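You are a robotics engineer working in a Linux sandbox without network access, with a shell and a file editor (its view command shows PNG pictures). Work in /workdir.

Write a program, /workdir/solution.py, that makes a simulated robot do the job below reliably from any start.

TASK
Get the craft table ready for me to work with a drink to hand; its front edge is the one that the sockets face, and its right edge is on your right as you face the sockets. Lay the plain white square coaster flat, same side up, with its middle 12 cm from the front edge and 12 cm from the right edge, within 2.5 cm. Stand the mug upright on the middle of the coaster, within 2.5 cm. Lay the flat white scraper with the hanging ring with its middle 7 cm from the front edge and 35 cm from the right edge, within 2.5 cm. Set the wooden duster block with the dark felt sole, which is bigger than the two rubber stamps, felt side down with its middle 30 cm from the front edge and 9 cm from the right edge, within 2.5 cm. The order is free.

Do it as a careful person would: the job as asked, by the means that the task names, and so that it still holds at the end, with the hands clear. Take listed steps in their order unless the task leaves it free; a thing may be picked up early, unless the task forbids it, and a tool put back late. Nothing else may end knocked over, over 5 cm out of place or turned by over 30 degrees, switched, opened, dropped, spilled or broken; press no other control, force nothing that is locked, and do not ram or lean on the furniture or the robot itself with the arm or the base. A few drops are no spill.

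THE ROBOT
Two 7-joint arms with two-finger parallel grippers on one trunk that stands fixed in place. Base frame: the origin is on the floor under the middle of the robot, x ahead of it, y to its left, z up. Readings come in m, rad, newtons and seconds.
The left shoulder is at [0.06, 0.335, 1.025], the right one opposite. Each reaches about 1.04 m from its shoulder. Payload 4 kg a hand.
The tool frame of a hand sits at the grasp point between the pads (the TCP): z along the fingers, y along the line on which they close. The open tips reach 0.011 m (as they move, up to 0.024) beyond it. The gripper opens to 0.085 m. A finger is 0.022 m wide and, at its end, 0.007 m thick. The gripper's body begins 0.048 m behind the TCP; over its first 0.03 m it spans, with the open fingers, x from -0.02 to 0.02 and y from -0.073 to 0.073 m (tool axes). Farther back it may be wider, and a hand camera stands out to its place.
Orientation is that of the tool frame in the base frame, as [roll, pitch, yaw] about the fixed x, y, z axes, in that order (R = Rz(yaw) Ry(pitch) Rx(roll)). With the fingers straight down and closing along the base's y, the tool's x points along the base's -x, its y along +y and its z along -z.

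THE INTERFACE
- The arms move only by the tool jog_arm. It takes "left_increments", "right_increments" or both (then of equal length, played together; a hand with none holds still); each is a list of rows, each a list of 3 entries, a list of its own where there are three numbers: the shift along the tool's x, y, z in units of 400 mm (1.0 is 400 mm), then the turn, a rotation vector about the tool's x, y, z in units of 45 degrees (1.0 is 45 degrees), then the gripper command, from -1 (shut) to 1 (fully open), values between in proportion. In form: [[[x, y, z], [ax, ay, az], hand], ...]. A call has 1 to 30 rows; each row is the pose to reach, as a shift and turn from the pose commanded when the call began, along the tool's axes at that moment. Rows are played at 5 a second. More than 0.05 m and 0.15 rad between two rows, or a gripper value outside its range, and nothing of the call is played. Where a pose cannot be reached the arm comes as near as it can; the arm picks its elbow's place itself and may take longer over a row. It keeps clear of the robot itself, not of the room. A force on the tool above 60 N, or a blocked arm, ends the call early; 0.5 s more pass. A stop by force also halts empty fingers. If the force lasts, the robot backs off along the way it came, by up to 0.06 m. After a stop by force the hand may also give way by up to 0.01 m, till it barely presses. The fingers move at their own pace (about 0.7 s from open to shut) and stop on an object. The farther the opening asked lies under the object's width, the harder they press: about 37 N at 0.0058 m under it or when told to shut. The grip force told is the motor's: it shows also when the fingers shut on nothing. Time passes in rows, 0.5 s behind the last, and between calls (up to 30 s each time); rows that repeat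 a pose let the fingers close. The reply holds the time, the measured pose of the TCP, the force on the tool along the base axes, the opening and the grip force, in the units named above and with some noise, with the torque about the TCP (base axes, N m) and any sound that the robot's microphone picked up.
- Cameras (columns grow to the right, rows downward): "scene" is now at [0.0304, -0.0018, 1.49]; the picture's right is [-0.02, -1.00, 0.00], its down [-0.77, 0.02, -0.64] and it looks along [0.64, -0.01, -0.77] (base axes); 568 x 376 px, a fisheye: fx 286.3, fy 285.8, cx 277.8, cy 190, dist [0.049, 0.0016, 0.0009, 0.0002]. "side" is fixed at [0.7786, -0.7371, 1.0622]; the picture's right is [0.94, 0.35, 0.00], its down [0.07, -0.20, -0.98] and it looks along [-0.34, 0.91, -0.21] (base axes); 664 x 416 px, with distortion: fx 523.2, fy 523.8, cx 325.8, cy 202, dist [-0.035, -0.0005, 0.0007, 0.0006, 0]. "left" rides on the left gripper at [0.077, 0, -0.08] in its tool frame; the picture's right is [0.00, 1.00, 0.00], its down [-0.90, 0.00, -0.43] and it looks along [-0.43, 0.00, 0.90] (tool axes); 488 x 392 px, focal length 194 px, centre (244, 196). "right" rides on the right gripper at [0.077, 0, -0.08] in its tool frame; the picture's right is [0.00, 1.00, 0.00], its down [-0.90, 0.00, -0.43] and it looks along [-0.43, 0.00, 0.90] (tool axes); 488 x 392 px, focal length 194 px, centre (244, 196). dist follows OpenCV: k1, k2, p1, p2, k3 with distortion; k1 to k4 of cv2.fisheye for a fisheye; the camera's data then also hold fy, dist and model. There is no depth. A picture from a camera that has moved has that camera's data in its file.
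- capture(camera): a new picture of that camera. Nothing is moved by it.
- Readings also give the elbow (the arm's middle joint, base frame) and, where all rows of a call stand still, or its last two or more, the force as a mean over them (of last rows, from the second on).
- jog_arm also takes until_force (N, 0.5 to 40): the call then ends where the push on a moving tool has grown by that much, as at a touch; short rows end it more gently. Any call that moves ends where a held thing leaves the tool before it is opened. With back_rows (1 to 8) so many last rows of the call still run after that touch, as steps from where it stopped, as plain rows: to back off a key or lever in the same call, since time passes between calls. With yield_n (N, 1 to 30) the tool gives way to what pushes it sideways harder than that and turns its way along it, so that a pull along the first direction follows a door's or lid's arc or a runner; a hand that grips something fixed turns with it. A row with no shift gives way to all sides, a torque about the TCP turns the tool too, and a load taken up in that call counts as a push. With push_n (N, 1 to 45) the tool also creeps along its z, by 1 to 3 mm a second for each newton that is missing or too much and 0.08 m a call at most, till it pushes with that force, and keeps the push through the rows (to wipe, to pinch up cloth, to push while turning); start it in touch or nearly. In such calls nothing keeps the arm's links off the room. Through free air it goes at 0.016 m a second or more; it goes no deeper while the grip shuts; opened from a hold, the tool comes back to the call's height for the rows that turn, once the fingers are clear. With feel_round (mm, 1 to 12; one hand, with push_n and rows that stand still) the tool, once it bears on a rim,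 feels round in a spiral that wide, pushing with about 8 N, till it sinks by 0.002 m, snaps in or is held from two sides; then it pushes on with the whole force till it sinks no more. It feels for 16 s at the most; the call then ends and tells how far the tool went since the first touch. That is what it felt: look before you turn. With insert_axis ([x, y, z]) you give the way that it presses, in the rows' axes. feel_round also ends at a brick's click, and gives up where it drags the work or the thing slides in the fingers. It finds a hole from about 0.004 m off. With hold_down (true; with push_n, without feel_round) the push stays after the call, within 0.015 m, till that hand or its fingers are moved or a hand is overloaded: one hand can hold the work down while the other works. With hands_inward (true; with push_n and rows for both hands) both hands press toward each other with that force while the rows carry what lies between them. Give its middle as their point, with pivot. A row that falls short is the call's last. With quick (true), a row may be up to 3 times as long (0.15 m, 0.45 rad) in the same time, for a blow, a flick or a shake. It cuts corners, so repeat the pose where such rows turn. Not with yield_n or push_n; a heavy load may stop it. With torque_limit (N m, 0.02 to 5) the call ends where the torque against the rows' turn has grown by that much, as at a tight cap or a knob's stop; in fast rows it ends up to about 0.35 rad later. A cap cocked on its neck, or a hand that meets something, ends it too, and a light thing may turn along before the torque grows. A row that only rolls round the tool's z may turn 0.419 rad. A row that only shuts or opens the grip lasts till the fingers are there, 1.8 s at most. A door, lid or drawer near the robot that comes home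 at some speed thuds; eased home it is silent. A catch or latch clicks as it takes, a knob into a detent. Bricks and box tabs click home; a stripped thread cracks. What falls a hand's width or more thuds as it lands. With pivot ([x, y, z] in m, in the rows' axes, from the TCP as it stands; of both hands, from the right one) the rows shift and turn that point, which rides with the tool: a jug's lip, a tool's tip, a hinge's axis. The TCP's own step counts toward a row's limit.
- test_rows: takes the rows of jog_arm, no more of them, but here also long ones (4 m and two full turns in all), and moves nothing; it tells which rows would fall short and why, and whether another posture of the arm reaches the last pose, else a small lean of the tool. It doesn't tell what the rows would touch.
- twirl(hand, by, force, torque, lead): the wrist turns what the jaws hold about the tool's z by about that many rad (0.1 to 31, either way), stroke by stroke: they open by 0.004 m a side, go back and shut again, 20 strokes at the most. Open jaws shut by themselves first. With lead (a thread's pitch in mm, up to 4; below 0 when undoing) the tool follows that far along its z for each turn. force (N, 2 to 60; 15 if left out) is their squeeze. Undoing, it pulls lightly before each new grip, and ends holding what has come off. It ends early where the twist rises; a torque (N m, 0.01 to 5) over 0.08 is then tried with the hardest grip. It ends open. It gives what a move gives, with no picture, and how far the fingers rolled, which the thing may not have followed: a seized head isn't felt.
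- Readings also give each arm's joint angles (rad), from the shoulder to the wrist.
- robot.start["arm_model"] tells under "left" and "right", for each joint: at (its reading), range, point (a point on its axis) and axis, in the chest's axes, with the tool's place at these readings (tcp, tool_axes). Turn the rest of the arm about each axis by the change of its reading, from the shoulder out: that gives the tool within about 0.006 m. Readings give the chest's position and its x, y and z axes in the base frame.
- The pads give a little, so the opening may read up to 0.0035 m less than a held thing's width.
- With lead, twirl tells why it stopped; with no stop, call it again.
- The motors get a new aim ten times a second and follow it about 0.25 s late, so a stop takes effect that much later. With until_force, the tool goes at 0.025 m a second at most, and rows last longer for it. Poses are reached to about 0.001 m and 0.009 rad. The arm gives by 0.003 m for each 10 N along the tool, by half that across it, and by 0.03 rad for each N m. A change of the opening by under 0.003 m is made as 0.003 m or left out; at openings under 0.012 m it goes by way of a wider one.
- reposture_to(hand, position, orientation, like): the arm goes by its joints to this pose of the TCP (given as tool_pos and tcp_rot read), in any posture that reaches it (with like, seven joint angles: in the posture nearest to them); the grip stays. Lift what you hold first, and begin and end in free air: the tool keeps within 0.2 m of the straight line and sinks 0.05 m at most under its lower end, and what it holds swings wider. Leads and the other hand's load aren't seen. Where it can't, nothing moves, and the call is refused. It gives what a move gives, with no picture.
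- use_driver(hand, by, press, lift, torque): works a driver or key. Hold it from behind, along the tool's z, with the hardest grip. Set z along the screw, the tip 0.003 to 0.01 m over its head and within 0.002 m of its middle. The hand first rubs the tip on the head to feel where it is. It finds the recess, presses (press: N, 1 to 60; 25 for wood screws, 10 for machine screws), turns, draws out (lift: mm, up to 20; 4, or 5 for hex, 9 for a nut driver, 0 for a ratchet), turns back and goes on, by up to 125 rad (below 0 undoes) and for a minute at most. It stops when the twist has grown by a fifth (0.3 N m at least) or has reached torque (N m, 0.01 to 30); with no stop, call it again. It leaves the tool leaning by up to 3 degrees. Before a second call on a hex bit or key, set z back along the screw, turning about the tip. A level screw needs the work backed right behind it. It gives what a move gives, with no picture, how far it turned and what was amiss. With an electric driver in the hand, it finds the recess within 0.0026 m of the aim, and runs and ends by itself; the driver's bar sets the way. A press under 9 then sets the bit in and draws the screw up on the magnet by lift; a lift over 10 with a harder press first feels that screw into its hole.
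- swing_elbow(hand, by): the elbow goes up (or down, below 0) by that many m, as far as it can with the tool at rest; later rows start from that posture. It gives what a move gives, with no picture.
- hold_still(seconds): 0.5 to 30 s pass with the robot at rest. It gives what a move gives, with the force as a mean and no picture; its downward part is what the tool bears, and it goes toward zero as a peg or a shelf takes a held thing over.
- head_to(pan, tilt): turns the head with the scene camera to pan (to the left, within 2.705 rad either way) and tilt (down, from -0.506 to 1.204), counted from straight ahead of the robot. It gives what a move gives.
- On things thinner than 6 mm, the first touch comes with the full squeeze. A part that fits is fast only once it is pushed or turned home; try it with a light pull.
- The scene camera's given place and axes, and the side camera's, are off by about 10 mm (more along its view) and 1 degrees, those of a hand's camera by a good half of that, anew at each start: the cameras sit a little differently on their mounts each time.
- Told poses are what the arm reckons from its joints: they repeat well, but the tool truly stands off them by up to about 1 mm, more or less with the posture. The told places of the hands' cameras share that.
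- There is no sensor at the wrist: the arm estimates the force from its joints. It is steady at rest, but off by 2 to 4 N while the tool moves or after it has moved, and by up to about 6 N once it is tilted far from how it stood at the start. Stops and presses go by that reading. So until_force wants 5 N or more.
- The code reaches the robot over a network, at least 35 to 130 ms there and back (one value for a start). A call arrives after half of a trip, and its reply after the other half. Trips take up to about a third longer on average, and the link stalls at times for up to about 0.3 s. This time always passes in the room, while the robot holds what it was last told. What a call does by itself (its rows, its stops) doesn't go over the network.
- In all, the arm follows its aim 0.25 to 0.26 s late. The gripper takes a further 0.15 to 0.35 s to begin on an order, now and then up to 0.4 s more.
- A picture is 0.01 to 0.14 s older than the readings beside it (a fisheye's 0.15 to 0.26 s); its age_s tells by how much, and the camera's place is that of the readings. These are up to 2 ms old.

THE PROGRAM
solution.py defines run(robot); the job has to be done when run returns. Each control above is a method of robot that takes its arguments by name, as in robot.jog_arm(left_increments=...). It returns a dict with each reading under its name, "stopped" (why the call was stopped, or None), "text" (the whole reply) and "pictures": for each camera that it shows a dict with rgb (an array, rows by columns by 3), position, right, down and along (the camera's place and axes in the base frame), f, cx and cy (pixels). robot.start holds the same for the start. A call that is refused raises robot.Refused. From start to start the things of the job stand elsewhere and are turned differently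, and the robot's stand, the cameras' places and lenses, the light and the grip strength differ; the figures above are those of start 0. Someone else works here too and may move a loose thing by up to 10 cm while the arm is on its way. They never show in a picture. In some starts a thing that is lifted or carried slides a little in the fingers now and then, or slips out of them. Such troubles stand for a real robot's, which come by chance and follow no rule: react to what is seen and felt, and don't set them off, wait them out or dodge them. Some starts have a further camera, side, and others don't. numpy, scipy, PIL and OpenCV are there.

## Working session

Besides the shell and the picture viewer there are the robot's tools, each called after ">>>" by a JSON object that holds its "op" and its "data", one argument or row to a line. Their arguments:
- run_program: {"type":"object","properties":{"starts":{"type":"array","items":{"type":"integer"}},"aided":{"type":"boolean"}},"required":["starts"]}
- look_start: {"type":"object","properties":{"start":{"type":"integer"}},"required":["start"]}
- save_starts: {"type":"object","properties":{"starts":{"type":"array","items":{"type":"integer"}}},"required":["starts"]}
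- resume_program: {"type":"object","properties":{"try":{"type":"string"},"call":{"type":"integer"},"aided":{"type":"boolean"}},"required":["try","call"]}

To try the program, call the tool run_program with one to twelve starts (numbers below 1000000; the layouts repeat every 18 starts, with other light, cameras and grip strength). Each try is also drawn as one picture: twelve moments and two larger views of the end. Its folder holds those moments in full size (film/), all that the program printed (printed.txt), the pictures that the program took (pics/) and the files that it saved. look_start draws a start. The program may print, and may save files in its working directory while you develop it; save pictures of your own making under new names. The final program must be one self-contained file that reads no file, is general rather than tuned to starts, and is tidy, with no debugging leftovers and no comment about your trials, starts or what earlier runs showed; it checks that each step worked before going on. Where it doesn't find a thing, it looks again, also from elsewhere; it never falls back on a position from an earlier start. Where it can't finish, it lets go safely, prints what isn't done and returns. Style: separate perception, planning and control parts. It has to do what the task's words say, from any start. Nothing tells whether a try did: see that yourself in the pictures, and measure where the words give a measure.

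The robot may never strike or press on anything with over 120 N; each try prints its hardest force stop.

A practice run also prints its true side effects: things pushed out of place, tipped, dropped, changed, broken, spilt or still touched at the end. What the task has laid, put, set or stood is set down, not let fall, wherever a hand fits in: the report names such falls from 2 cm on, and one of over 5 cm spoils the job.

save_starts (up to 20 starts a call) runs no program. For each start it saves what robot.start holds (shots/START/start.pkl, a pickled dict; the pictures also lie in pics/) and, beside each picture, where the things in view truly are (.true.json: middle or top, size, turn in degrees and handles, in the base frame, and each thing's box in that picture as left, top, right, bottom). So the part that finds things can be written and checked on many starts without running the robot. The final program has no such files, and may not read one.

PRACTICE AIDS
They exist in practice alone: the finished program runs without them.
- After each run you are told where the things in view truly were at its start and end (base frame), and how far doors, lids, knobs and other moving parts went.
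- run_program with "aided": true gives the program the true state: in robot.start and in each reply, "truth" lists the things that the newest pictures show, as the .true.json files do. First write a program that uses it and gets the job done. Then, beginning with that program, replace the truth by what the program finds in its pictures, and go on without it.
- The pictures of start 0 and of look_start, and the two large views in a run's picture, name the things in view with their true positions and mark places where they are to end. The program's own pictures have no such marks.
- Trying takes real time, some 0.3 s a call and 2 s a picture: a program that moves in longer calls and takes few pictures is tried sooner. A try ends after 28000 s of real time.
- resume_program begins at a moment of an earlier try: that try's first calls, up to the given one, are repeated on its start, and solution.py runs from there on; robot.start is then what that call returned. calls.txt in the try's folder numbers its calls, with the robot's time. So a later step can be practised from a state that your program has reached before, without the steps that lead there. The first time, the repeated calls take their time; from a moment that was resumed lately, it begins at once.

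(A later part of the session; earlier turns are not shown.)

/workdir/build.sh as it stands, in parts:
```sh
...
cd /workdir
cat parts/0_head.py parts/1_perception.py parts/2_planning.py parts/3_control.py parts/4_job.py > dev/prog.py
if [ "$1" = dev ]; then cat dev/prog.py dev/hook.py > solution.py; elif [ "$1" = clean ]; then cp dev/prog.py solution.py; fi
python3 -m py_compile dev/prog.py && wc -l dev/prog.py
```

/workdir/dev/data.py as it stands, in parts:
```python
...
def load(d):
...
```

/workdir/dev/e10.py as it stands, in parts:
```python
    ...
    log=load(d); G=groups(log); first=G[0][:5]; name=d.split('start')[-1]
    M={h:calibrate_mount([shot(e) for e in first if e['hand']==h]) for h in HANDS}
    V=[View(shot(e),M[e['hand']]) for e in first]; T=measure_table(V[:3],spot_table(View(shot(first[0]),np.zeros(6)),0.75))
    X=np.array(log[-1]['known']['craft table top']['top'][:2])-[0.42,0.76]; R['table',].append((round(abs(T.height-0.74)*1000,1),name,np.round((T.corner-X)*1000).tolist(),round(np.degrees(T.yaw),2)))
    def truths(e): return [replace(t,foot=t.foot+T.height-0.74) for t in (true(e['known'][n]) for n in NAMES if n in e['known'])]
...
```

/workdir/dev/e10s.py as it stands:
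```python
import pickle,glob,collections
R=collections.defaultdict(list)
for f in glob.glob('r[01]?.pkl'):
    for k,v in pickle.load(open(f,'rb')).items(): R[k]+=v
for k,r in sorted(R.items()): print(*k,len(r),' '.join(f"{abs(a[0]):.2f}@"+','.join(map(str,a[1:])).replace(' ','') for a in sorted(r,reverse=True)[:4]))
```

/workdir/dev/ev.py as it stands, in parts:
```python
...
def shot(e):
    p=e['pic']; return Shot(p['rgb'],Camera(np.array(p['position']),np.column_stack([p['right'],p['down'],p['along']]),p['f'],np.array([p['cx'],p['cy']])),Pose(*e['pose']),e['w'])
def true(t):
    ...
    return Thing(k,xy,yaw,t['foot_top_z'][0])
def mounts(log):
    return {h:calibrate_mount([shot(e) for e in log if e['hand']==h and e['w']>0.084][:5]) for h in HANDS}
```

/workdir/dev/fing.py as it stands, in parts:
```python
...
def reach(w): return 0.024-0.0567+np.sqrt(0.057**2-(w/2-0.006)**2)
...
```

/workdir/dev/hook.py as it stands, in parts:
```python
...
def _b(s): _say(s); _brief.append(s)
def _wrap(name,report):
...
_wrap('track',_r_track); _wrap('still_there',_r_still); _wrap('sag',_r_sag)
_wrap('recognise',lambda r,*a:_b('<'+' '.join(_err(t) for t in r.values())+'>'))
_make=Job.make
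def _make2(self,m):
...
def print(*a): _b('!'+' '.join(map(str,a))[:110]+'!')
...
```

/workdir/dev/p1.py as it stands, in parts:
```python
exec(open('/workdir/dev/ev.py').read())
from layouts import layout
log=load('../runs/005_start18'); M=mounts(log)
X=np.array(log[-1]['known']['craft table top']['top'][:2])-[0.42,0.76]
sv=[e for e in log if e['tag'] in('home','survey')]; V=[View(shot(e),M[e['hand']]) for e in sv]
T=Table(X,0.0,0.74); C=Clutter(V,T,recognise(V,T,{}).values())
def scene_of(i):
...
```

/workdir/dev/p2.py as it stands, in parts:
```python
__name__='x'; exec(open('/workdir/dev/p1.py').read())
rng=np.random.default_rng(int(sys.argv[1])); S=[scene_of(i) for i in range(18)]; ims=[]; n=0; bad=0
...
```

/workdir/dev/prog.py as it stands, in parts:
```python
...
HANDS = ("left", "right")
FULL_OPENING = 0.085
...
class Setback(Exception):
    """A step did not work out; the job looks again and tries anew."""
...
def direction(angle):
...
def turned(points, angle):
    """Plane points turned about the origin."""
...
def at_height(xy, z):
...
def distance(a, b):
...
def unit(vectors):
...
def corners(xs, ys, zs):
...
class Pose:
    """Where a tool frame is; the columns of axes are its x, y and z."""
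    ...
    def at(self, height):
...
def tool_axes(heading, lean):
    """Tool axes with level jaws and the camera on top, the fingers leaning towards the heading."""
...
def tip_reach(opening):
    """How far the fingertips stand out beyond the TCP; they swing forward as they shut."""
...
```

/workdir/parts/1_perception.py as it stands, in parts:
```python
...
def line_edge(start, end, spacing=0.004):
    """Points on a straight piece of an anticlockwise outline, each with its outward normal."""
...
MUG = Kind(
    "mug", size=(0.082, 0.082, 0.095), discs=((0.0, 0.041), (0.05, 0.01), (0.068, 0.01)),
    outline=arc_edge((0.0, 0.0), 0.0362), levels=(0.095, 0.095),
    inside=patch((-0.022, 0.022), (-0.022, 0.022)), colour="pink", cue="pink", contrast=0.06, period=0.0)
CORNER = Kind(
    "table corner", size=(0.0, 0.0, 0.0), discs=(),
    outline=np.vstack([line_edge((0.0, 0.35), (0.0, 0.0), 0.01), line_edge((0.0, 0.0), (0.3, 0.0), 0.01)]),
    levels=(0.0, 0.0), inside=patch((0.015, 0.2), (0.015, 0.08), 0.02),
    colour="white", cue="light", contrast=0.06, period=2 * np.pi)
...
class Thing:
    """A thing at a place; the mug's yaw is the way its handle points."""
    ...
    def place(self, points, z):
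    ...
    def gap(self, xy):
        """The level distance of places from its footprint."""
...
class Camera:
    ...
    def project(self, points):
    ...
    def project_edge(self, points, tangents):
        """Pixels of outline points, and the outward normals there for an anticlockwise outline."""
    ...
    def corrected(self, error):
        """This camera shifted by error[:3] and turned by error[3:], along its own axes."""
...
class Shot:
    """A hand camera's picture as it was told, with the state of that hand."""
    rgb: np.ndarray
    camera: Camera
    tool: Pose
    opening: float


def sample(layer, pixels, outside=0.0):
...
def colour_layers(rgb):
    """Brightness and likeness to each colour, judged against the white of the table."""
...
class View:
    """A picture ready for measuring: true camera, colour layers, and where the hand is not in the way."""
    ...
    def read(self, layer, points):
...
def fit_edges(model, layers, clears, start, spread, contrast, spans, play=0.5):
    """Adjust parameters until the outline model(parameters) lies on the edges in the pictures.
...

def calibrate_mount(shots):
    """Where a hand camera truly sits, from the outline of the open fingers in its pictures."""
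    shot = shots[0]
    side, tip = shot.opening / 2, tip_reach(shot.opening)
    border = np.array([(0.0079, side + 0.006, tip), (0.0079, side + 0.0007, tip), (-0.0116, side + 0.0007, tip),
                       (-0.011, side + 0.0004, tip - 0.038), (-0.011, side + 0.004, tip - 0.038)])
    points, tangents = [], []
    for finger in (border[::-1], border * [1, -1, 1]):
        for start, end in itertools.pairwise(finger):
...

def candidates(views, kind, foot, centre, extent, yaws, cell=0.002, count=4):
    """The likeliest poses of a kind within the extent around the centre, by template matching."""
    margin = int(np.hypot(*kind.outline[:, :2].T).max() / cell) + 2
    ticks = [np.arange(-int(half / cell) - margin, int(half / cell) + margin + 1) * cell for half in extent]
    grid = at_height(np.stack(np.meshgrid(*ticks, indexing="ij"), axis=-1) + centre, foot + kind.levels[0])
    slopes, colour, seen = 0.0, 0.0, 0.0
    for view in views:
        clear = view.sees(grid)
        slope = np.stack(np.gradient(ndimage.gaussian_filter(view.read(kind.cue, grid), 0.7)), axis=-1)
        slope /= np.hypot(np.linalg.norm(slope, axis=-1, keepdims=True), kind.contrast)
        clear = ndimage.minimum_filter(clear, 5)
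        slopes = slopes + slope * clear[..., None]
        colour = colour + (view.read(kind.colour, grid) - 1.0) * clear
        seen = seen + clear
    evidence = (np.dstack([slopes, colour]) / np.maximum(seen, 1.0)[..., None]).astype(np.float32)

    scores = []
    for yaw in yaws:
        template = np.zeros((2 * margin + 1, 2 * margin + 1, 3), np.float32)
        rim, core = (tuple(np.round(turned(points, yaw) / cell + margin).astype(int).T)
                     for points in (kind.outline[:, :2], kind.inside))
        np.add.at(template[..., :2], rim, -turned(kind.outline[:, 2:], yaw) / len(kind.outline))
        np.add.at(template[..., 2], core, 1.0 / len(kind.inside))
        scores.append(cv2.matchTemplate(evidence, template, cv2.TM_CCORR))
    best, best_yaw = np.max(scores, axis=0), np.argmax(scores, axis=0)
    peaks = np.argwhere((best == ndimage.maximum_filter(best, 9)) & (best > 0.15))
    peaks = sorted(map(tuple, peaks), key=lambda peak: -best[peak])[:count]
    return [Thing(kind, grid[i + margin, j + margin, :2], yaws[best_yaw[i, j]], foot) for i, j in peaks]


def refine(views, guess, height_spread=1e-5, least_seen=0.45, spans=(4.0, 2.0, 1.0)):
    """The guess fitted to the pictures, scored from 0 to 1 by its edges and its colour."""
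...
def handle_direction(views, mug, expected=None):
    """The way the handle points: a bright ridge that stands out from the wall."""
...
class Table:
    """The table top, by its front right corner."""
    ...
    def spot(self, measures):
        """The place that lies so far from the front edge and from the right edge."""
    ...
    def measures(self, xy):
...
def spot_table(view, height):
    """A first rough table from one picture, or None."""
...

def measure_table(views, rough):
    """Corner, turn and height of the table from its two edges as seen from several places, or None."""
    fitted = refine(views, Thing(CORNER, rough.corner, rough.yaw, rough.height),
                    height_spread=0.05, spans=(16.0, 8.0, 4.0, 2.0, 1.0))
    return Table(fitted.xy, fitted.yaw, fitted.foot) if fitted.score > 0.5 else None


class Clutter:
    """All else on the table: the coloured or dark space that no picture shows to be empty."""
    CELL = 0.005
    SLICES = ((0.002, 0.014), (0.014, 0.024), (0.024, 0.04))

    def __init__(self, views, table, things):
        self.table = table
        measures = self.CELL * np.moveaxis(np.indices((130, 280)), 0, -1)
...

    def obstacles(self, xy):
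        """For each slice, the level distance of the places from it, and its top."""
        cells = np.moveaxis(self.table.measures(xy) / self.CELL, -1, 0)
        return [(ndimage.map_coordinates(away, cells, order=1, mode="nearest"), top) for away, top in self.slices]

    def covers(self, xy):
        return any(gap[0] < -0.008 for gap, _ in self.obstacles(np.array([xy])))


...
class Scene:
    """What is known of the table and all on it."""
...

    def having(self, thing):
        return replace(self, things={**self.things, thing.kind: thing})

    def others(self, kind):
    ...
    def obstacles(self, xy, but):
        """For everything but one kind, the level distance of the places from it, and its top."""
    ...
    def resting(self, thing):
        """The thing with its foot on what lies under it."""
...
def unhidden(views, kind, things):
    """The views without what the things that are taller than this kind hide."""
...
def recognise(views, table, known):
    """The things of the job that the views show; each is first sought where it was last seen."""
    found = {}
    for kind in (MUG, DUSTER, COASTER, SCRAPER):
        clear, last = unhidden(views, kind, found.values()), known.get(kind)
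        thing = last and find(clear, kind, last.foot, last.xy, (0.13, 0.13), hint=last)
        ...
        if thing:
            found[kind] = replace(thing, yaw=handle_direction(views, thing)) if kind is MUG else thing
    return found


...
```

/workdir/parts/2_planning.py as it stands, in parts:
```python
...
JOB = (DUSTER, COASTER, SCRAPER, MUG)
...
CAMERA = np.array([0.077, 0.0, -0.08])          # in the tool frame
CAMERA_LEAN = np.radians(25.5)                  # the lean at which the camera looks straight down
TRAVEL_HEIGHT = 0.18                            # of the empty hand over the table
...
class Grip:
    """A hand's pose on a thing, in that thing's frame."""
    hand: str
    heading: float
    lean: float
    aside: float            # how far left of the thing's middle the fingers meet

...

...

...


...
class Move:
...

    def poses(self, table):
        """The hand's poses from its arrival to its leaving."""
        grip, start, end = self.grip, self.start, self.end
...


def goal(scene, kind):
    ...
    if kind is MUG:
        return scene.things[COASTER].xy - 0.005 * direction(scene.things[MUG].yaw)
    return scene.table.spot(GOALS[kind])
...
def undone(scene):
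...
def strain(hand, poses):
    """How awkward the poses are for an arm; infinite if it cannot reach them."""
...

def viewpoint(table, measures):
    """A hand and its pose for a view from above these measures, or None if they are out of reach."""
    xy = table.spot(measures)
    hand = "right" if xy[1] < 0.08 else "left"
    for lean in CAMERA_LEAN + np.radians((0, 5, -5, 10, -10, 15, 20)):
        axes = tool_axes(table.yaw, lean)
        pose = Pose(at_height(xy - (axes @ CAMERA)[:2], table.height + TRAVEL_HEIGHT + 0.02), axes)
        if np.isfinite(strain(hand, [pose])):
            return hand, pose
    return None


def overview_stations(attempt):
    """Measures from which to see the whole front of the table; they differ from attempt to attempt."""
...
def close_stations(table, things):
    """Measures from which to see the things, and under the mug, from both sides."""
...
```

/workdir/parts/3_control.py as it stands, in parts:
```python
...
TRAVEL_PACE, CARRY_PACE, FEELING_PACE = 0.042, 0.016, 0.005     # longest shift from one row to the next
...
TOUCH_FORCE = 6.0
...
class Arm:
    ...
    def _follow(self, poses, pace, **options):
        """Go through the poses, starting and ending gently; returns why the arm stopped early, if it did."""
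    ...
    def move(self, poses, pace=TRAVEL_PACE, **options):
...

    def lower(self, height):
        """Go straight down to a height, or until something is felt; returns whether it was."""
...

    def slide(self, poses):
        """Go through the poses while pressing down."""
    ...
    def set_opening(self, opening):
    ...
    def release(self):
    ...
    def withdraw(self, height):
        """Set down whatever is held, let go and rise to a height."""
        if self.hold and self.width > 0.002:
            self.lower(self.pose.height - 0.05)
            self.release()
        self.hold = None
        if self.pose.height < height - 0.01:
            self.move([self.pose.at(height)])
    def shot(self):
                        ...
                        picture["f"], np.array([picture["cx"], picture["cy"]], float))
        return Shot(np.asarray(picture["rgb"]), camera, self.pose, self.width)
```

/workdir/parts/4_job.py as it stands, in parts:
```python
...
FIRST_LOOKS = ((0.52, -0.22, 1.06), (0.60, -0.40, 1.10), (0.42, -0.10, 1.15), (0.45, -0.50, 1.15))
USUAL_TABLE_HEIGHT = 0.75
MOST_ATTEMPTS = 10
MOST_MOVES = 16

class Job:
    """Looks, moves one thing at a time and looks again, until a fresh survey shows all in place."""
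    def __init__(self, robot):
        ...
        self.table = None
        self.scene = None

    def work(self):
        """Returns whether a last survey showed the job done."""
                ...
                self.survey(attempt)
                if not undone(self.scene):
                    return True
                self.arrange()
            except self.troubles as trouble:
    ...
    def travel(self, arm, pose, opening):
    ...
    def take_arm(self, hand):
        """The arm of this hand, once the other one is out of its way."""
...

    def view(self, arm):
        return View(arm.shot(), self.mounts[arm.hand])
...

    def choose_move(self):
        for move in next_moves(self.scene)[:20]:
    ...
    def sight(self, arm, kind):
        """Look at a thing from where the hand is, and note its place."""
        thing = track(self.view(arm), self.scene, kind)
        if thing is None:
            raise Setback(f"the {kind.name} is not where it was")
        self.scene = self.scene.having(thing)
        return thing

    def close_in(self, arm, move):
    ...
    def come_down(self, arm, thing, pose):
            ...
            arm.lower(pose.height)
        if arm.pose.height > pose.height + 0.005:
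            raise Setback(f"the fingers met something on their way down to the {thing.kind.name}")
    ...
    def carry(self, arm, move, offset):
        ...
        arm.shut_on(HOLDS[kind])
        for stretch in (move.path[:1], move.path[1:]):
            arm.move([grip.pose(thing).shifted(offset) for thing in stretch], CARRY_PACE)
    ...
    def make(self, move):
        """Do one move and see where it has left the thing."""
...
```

View /workdir/dev/t.png

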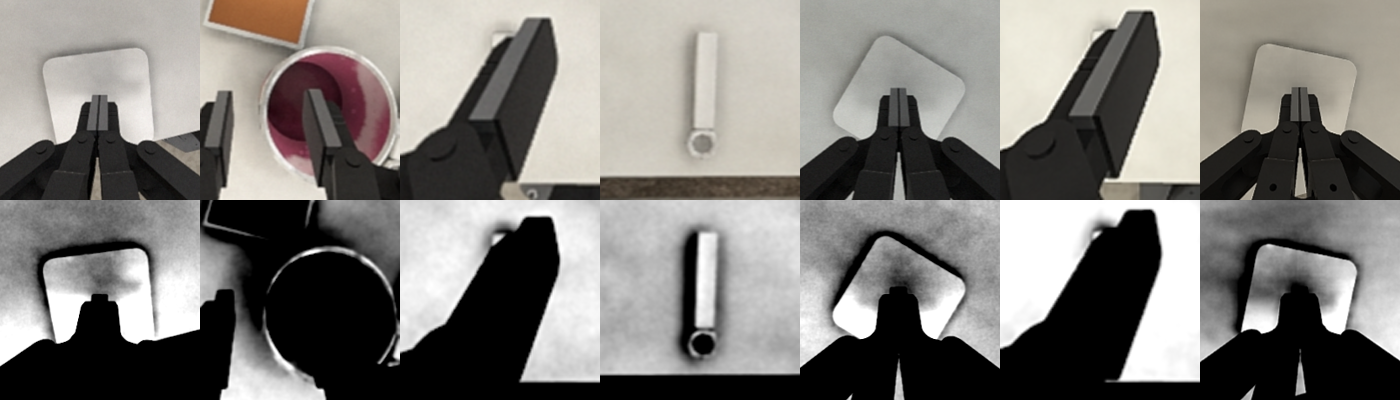

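```bash
cd /workdir && python3 - <<'EOF'
import json,glob
for f in glob.glob('shots/2/pics/*.true.json'):
    for t in json.load(open(f))['things']:
        if 'press' in t['name']: print(t)
p=open('parts/1_perception.py').read()
a=p.index('def calibrate_mount'); b=p.index('def candidates')
p=p[:a]+p[b:]
a=p.index('def measure_table'); b=p.index('class Clutter')
p=p[:a]+'''class Fingers:
    """The open fingers as a hand camera's pictures show them against the table."""

    def __init__(self, shots):
        if not shots:
            raise Setback("a hand has had no view of the table")
        shot = shots[0]
        side, tip = shot.opening / 2, tip_reach(shot.opening)
        border = np.array([(0.0079, side + 0.006, tip), (0.0079, side + 0.0007, tip), (-0.0116, side + 0.0007, tip),
                           (-0.011, side + 0.0004, tip - 0.038), (-0.011, side + 0.004, tip - 0.038)])
        points, tangents = [], []
        for finger in (border[::-1], border * [1, -1, 1]):
            for start, end in itertools.pairwise(finger):
                count = round(distance(start, end) / 0.002) + 2
                points.append(start + np.linspace(0.25, 0.75, count)[:, None] * (end - start))
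                tangents.append(np.tile(unit(start - end), (count, 1)))
        self.camera = shot.camera
        self.points, self.tangents = shot.tool.place(np.vstack(points)), np.vstack(tangents) @ shot.tool.axes.T
        self.shade = -np.exp(np.max([colour_layers(each.rgb)["light"] for each in shots], axis=0))
        self.clear = np.ones_like(self.shade)

    def outline(self, mount_error):
        return self.camera.corrected(mount_error).project_edge(self.points, self.tangents)

    def mount_error(self):
        """How far the camera sits off its told place, going by the fingers alone."""
        _, normals = self.outline(np.zeros(6))
        ticks = np.arange(-0.016, 0.0161, 0.001)
        shifts = corners(ticks, ticks, 2 * ticks)
        pixels = self.camera.project(self.points - (shifts @ self.camera.axes.T)[:, None])
        step = np.minimum(sample(self.shade, pixels - 2 * normals) - sample(self.shade, pixels + 2 * normals), 0.4)
        start = np.concatenate([shifts[step.mean(axis=1).argmax()], np.zeros(3)])
        error, strength, _ = fit_edges(lambda error: [self.outline(error)], [self.shade], [self.clear], start,
                                       np.repeat([0.02, 0.003], 3), 0.05, (3.0, 2.0, 1.0))
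        if strength.mean() < 0.7:
            raise Setback("a hand camera does not show its fingers clearly")
        return error


def calibrate(shots, rough):
    """The table, and for each hand how far its camera sits off its told place.

    Both are fitted together to the outline of the fingers and to the table's edges in shots from above.
    """
    fingers = [Fingers([shot for shot in shots if shot.hand == hand]) for hand in HANDS]
    mounts = {hand: each.mount_error() for hand, each in zip(HANDS, fingers)}
    views = [View(shot, mounts[shot.hand]) for shot in shots]
    corner = refine(views, Thing(CORNER, rough.corner, rough.yaw, rough.height),
                    height_spread=0.05, spans=(16.0, 8.0, 4.0, 2.0, 1.0))
    if corner.score < 0.5:
        raise Setback("the table's edges are not clear")
    edges = np.vstack([line_edge((0.0, 1.1), (0.0, 0.0), 0.01), line_edge((0.0, 0.0), (0.45, 0.0), 0.01)])

    def unpack(parameters):
        return Table(parameters[:2], *parameters[2:4]), dict(zip(HANDS, parameters[4:].reshape(2, 6)))

    def model(parameters):
        table, errors = unpack(parameters)
        points = at_height(table.spot(edges[:, :2]), table.height)
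        tangents = at_height(turned(edges[:, 2:], table.yaw + np.pi / 2), 0.0)
        return [shot.camera.corrected(errors[shot.hand]).project_edge(points, tangents) for shot in shots] \\
            + [each.outline(errors[hand]) for hand, each in zip(HANDS, fingers)]

    parameters, _, _ = fit_edges(
        model, [view.layers["light"] for view in views] + [each.shade for each in fingers],
        [each.clear for each in views + fingers],
        np.concatenate([corner.xy, [corner.yaw, corner.foot], *mounts.values()]),
        np.concatenate([[0.02, 0.02, 0.1, 0.02], np.tile(np.repeat([0.01, 0.006], 3), 2)]), 0.06, (6.0, 3.0, 1.5, 1.0))
    return unpack(parameters)


'''+p[b:]
p=p.replace('''    rgb: np.ndarray
    camera: Camera
    tool: Pose''','''    hand: str
    rgb: np.ndarray
    camera: Camera
    tool: Pose''')
p=p.replace('''    SLICES = ((0.002, 0.014), (0.014, 0.024), (0.024, 0.04))
''','''    SLICES = ((0.002, 0.014), (0.014, 0.024), (0.024, 0.04))    # from and to, over the table
    DEPTH = 0.44            # what stands farther from the front edge is not seen and counts as a wall
''')
p=p.replace('''        cells = np.moveaxis(self.table.measures(xy) / self.CELL, -1, 0)
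        return [(ndimage.map_coordinates(away, cells, order=1, mode="nearest"), top) for away, top in self.slices]

    def covers(self, xy):
        return any(gap[0] < -0.008 for gap, _ in self.obstacles(np.array([xy])))
''','''        measures = np.moveaxis(self.table.measures(xy), -1, 0)
        return [(ndimage.map_coordinates(away, measures / self.CELL, order=1, mode="nearest"), top)
                for away, top in self.slices] + [(self.DEPTH - measures[0], np.inf)]

    def covers(self, xy):
        return any(gap[0] < -0.008 for gap, _ in self.obstacles(np.array([xy])))
''')
p=p.replace('''    def having(self, thing):
        return replace(self, things={**self.things, thing.kind: thing})
''','''    def having(self, *things):
        """This scene with these things at rest where they were seen."""
        scene = replace(self, things={**self.things, **{thing.kind: thing for thing in things}})
        return replace(scene, things={kind: scene.resting(thing) for kind, thing in scene.things.items()})
''')
p=p.replace('''            found[kind] = replace(thing, yaw=handle_direction(views, thing)) if kind is MUG else thing
    return found
''','''            found.append(replace(thing, yaw=handle_direction(views, thing)) if kind is MUG else thing)
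    return found
''').replace("    found = {}\n","    found = []\n").replace("unhidden(views, kind, found.values())","unhidden(views, kind, found)")
open('parts/1_perception.py','w').write(p)

p=open('parts/2_planning.py').read()
a=p.index('def viewpoint'); b=p.index('def overview_stations')
p=p[:a]+'''def viewpoint(table, measures):
    """A hand and its pose for a view from above these measures, or None if they are out of reach."""
    xy, height = table.spot(measures), table.height + TRAVEL_HEIGHT + 0.02
    for hand in HANDS[::-1] if measures[1] < 0.5 else HANDS:
        for lean in CAMERA_LEAN + np.radians((0, 5, -5, 10, -10, 15, 20)):
            axes = tool_axes(table.yaw, lean)
            pose = Pose(at_height(xy - (axes @ CAMERA)[:2], height), axes)
            if np.isfinite(strain(hand, [pose])):
                return hand, pose
    return None


'''+p[b:]
p=p.replace("- 0.005 * direction(scene.things[MUG].yaw)","- 0.007 * direction(scene.things[MUG].yaw)")
p=p.replace('''    def poses(self, table):
''','''    def stretches(self, points):
        """The path in pieces of so many points at most: first the lift, and last a full piece."""
        ends = sorted({0, 1, *range(len(self.path), 1, -points)})
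        return [self.path[begin:end] for begin, end in itertools.pairwise(ends)]

    def poses(self, table):
''')
open('parts/2_planning.py','w').write(p)

p=open('parts/3_control.py').read()
a=p.index('    def lower(self'); b=p.index('    def slide(self')
p=p[:a]+'''    def lower(self, height, beyond=0.0):
        """Go straight down to a height, or a little beyond, until something is felt; returns whether it was.

        The force reading wanders, so a touch well above the height has to be felt twice.
        """
        for _ in range(2):
            felt = self._follow([self.pose.at(height - beyond)], FEELING_PACE, until_force=TOUCH_FORCE)
            if self.pose.height < height + 0.004:
                break
        return bool(felt)

    def touch_down(self, height):
        """Feel for a surface that the hand should meet at about this height."""
        if not self.lower(height, beyond=0.012):
            raise Setback(f"the {self.hand} hand felt nothing under it")

'''+p[b:]
p=p.replace('''        if self.hold and self.width > 0.002:
            self.lower(self.pose.height - 0.05)
            self.release()
        self.hold = None
''','''        if self.hold:
            self.set_opening(0.0)
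            if self.width > 0.002:
                self.lower(self.pose.height - 0.05)
                self.release()
            self.hold = None
''')
p=p.replace("return Shot(np.asarray","return Shot(self.hand, np.asarray")
open('parts/3_control.py','w').write(p)

p=open('parts/4_job.py').read()
a=p.index('    def view(self, arm)'); b=p.index('    def choose_move')
p=p[:a]+'''    def view(self, shot):
        return View(shot, self.mounts[shot.hand])

    def shots_from(self, table, stations):
        """A picture from above each station that can be reached."""
        viewpoints = filter(None, (viewpoint(table, station) for station in stations))
        shots = []
        for hand, pose in sorted(viewpoints, key=lambda entry: (entry[0] == "left", entry[1].position[1])):
            arm = self.take_arm(hand)
            self.travel(arm, pose, FULL_OPENING)
            shots.append(arm.shot())
        return shots

    def views_from(self, stations):
        return [self.view(shot) for shot in self.shots_from(self.table, stations)]

    def get_bearings(self, attempt):
        """Find the table and where the cameras truly sit; returns the views that were taken for it."""
        arm = self.take_arm("right")
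        position = np.array(FIRST_LOOKS[attempt % len(FIRST_LOOKS)])
        self.travel(arm, Pose(position, tool_axes(0.0, CAMERA_LEAN)), FULL_OPENING)
        first = arm.shot()
        rough = spot_table(View(first, np.zeros(6)), USUAL_TABLE_HEIGHT)
        if rough is None:
            raise Setback("the table's corner is not in sight")
        shots = self.shots_from(rough, overview_stations(attempt))
        self.table, self.mounts = calibrate(shots, rough)
        return [self.view(shot) for shot in [first, *shots]]

    def survey(self, attempt):
        """Find all things afresh: near their last places, failing that all over the table, then from elsewhere."""
        known = self.scene.things if self.scene else {}
        views = []
        if len(known) == len(JOB):
            views = self.views_from(close_stations(self.table, known.values()))
            things = recognise(views, self.table, known)
            if len(things) == len(JOB):
                self.scene = self.scene.having(*things)
                return
        views += self.views_from(overview_stations(attempt)) if self.table else self.get_bearings(attempt)
        things = recognise(views, self.table, known)
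        if len(things) < len(JOB):
            views += self.views_from(overview_stations(attempt + 1) + (-0.05, 0.12))
            things = recognise(views, self.table, known)
        self.scene = Scene(self.table, Clutter(views, self.table, things), {}).having(*things)

    def arrange(self):
        while undone(self.scene) and self.moves_left:
            self.moves_left -= 1
            self.make(self.choose_move())

'''+p[b:]
p=p.replace("MOST_ATTEMPTS = 10\nMOST_MOVES = 16","MOST_ATTEMPTS = 14\nMOST_MOVES = 30")
p=p.replace("        self.scene = None\n","        self.scene = None\n        self.moves_left = MOST_MOVES\n")
p=p.replace('''                if not undone(self.scene):
                    return True
''','''                if not undone(self.scene) or not self.moves_left:
                    return not undone(self.scene)
''')
p=p.replace("self.view(arm)","self.view(arm.shot())")
p=p.replace('''        self.scene = self.scene.having(thing)
        return thing
''','''        self.scene = self.scene.having(thing)
        return self.scene.things[kind]
''')
p=p.replace("if arm.pose.height > pose.height + 0.005:","if arm.pose.height > pose.height + 0.007:")
p=p.replace("for stretch in (move.path[:1], move.path[1:]):","for stretch in move.stretches(7 if kind is MUG else len(move.path)):")
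open('parts/4_job.py','w').write(p)

s=open('dev/hook.py').read().replace("for t in r.values())","for t in r)")
s=s.replace("_make=Job.make","_wrap('calibrate',lambda r,*a:_b(f'z{r[0].height*1000-740:.1f}'))\n_make=Job.make")
open('dev/hook.py','w').write(s)
s=open('dev/ev.py').read().replace("return Shot(p['rgb']","return Shot(e['hand'],p['rgb']")
s=s[:s.index('def mounts')]+'''def bearings(log):
    first=[shot(e) for e in log[:5]]
    return calibrate(first[1:],spot_table(View(first[0],np.zeros(6)),0.75))
def mounts(log): return bearings(log)[1]
'''
open('dev/ev.py','w').write(s)
s=open('dev/e10.py').read()
a=s.index("    M={h:calibrate_mount"); b=s.index("    X=np.array(log[-1]")
open('dev/e10.py','w').write(s[:a]+"    T,M=bearings(log)\n"+s[b:])
s=open('dev/p1.py').read().replace("005_start18","006_start0").replace("sv=[e for e in log if e['tag'] in('home','survey')]","sv=log[:5]").replace("recognise(V,T,{}).values()","recognise(V,T,{})")
open('dev/p1.py','w').write(s)
EOF
./build.sh dev; cd dev; rm -f r[01]?.pkl; export OMP_NUM_THREADS=1; (python3 e10.py ../runs/007_start{37,38,39,40,41} & python3 e10.py ../runs/007_start{42,43,44,53} ../runs/006_start0; wait); python3 e10s.py; python3 p1.py | cut -c1-130
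```

```text
1339 dev/prog.py
later coaster false 15 0.67@43,[5,5] 0.67@0,[5,5] 0.64@44,[5,5] 0.63@53,[5,5]
later coaster true 15 0.74@0 0.75@53 0.75@39 0.79@40
later duster false 15 0.62@41,[30,61] 0.60@44,[31,39] 0.59@43,[30,61] 0.50@0,[28,59]
later duster true 15 0.91@42 0.93@43 0.94@41 0.94@38
later mug false 1 0.56@44,[36,61]
later mug true 15 0.90@53 0.90@41 0.90@40 0.90@37
later scraper false 15 0.78@41,[25,23] 0.77@42,[25,23] 0.77@38,[25,23] 0.72@38,[9,35]
later scraper true 15 0.87@43 0.90@44 0.91@44 0.91@0
still coaster false 21 0.62@44 0.62@39 0.60@41 0.58@37
still coaster true 21 0.73@44 0.76@43 0.82@44 0.83@42
still duster false 13 0.72@43 0.72@39 0.62@44 0.60@53
still duster true 13 0.82@40 0.90@0 0.94@53 0.99@44
still mug false 16 0.26@42 0.26@41 0.24@53 0.24@40
still mug true 16 0.66@38 0.67@44 0.67@43 0.69@53
still scraper false 10 0.70@37 0.68@39 0.65@40 0.63@44
still scraper true 10 0.71@43 0.79@53 0.82@42 0.84@41
survey coaster false 10 0.68@41,[5,71] 0.63@0,[5,5] 0.59@43,[5,5] 0.59@39,[23,83]
survey coaster true 10 0.93@0 0.96@37 0.97@43 0.97@42
survey duster false 10 0.67@42,[31,61] 0.66@53,[31,61] 0.66@41,[31,61] 0.66@38,[31,61]
survey duster true 10 0.92@37 0.94@43 0.95@0 0.97@44
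survey mug false 10 0.57@41,[33,109] 0.54@44,[33,108] 0.54@42,[34,108] 0.54@39,[33,108]
survey mug true 10 0.93@53 0.95@40 0.96@41 0.97@37
survey scraper false 10 0.85@40,[25,23] 0.84@42,[25,23] 0.84@41,[25,23] 0.84@38,[25,23]
survey scraper true 10 0.88@0 0.90@43 0.91@42 0.91@37
table 10 2.20@0,[1.0,-1.0],0.0 1.80@42,[1.0,0.0],0.02 1.50@37,[1.0,-0.0],0.03 1.40@44,[-0.0,-0.0],-0.03
track coaster false 63 0.63@44:66,[5,44] 0.63@0:74,[5,41] 0.62@53:75,[5,5] 0.62@44:62,[5,44]
track coaster true 63 0.97@44:76 0.97@44:66 0.97@0:84 0.97@0:74
track duster false 37 0.86@41:43,[30,39] 0.84@53:18,[30,39] 0.78@43:16,[31,38] 0.78@38:47,[32,39]
track duster true 40 0.99@53:29 0.99@53:18 0.99@53:16 0.99@44:29
track mug false 2 0.00@37:79,[17,43] 0.00@0:35,[8,38]
track mug true 54 0.77@44:81 0.78@44:97 0.78@38:127 0.78@0:89
track scraper false 30 0.72@43:106,[25,23] 0.72@40:93,[25,23] 0.72@0:106,[25,23] 0.71@53:100,[26,23]
track scraper true 30 0.87@0:108 0.91@44:114 0.92@43:120 0.92@0:106
0 ok 2.6s dR(h-1,l28,t0) mL(h-30,l32,t0) cL(h-15,l25,t0) cR(h30,l25,t0) mR(h15,l32,t0) sR(h-3,l15,t0)
1 ok 0.6s dR(h-1,l28,t0) cL(h-15,l25,t0) cR(h30,l25,t-23) sR(h-3,l25,t0) mR(h15,l32,t0)
2 ok 1.8s dR(h-1,l28,t0) mL(h-30,l32,t0) cL(h-30,l25,t0) cR(h15,l15,t0) sR(h-3,l25,t0) mR(h15,l32,t0)
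3 ok 0.8s dR(h-1,l28,t0) cL(h0,l25,t0) cR(h30,l25,t0) sR(h-3,l25,t0) mR(h30,l32,t0)
4 ok 1.7s dR(h-1,l28,t0) mL(h0,l32,t0) cL(h15,l25,t-23) cL(h-30,l25,t0) sL(h-3,l25,t0) mL(h-15,l32,t-23)
5 ok 1.2s dR(h-1,l34,t0) cL(h0,l15,t0) cL(h-15,l15,t0) cR(h15,l25,t0) mL(h-30,l32,t0) sR(h-3,l25,t0)
6 ok 0.6s dR(h-1,l34,t0) cL(h0,l25,t0) cR(h30,l25,t0) sR(h-3,l25,t0) mL(h-15,l40,t-23)
7 ok 2.0s dR(h-1,l34,t0) mR(h30,l32,t0) cL(h-15,l25,t0) cR(h15,l25,t0) mR(h15,l32,t0) sR(h-3,l25,t0)
8 ok 1.6s dR(h-1,l28,t0) mL(h-30,l32,t0) cL(h-15,l15,t0) cR(h30,l15,t0) mR(h15,l32,t0) sR(h-3,l15,t0)
9 ok 0.6s dR(h-1,l28,t0) cL(h0,l25,t-23) cR(h30,l25,t-23) sR(h-3,l25,t0) mL(h-15,l32,t-23)
10 ok 1.8s dR(h-1,l28,t0) mL(h-15,l22,t0) cL(h0,l15,t0) cR(h45,l25,t-23) sL(h-3,l25,t0) mL(h-30,l32,t0)
11 ok 1.7s dR(h-1,l28,t0) mL(h-30,l32,t0) cL(h0,l25,t0) cR(h30,l25,t0) mR(h15,l32,t0) sR(h-3,l15,t0)
12 ok 2.0s dR(h-1,l28,t0) mL(h-30,l32,t0) cL(h-30,l25,t0) cR(h15,l25,t0) mR(h15,l32,t0) sR(h-3,l15,t0)
13 ok 2.1s dR(h-1,l28,t0) mL(h-15,l32,t0) cL(h-15,l25,t0) cR(h15,l25,t0) sR(h-3,l25,t0) mR(h15,l32,t0)
14 ok 2.0s dR(h-1,l28,t0) mL(h-15,l32,t0) cL(h-15,l25,t0) cR(h30,l25,t0) sR(h-3,l25,t0) mR(h45,l32,t-23)
15 ok 1.8s dR(h-1,l28,t0) mR(h30,l32,t0) cL(h0,l25,t0) cR(h30,l25,t-23) mR(h15,l32,t0) sR(h-3,l15,t0)
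16 ok 1.5s dR(h-1,l28,t0) mL(h-15,l32,t0) cL(h0,l15,t0) cR(h30,l25,t0) sR(h-3,l25,t0) mR(h30,l32,t0)
17 ok 1.4s dR(h-1,l50,t0) mL(h-15,l32,t0) cL(h0,l25,t0) cL(h-30,l33,t0) mL(h-15,l32,t0) sL(h-3,l32,t0)
```

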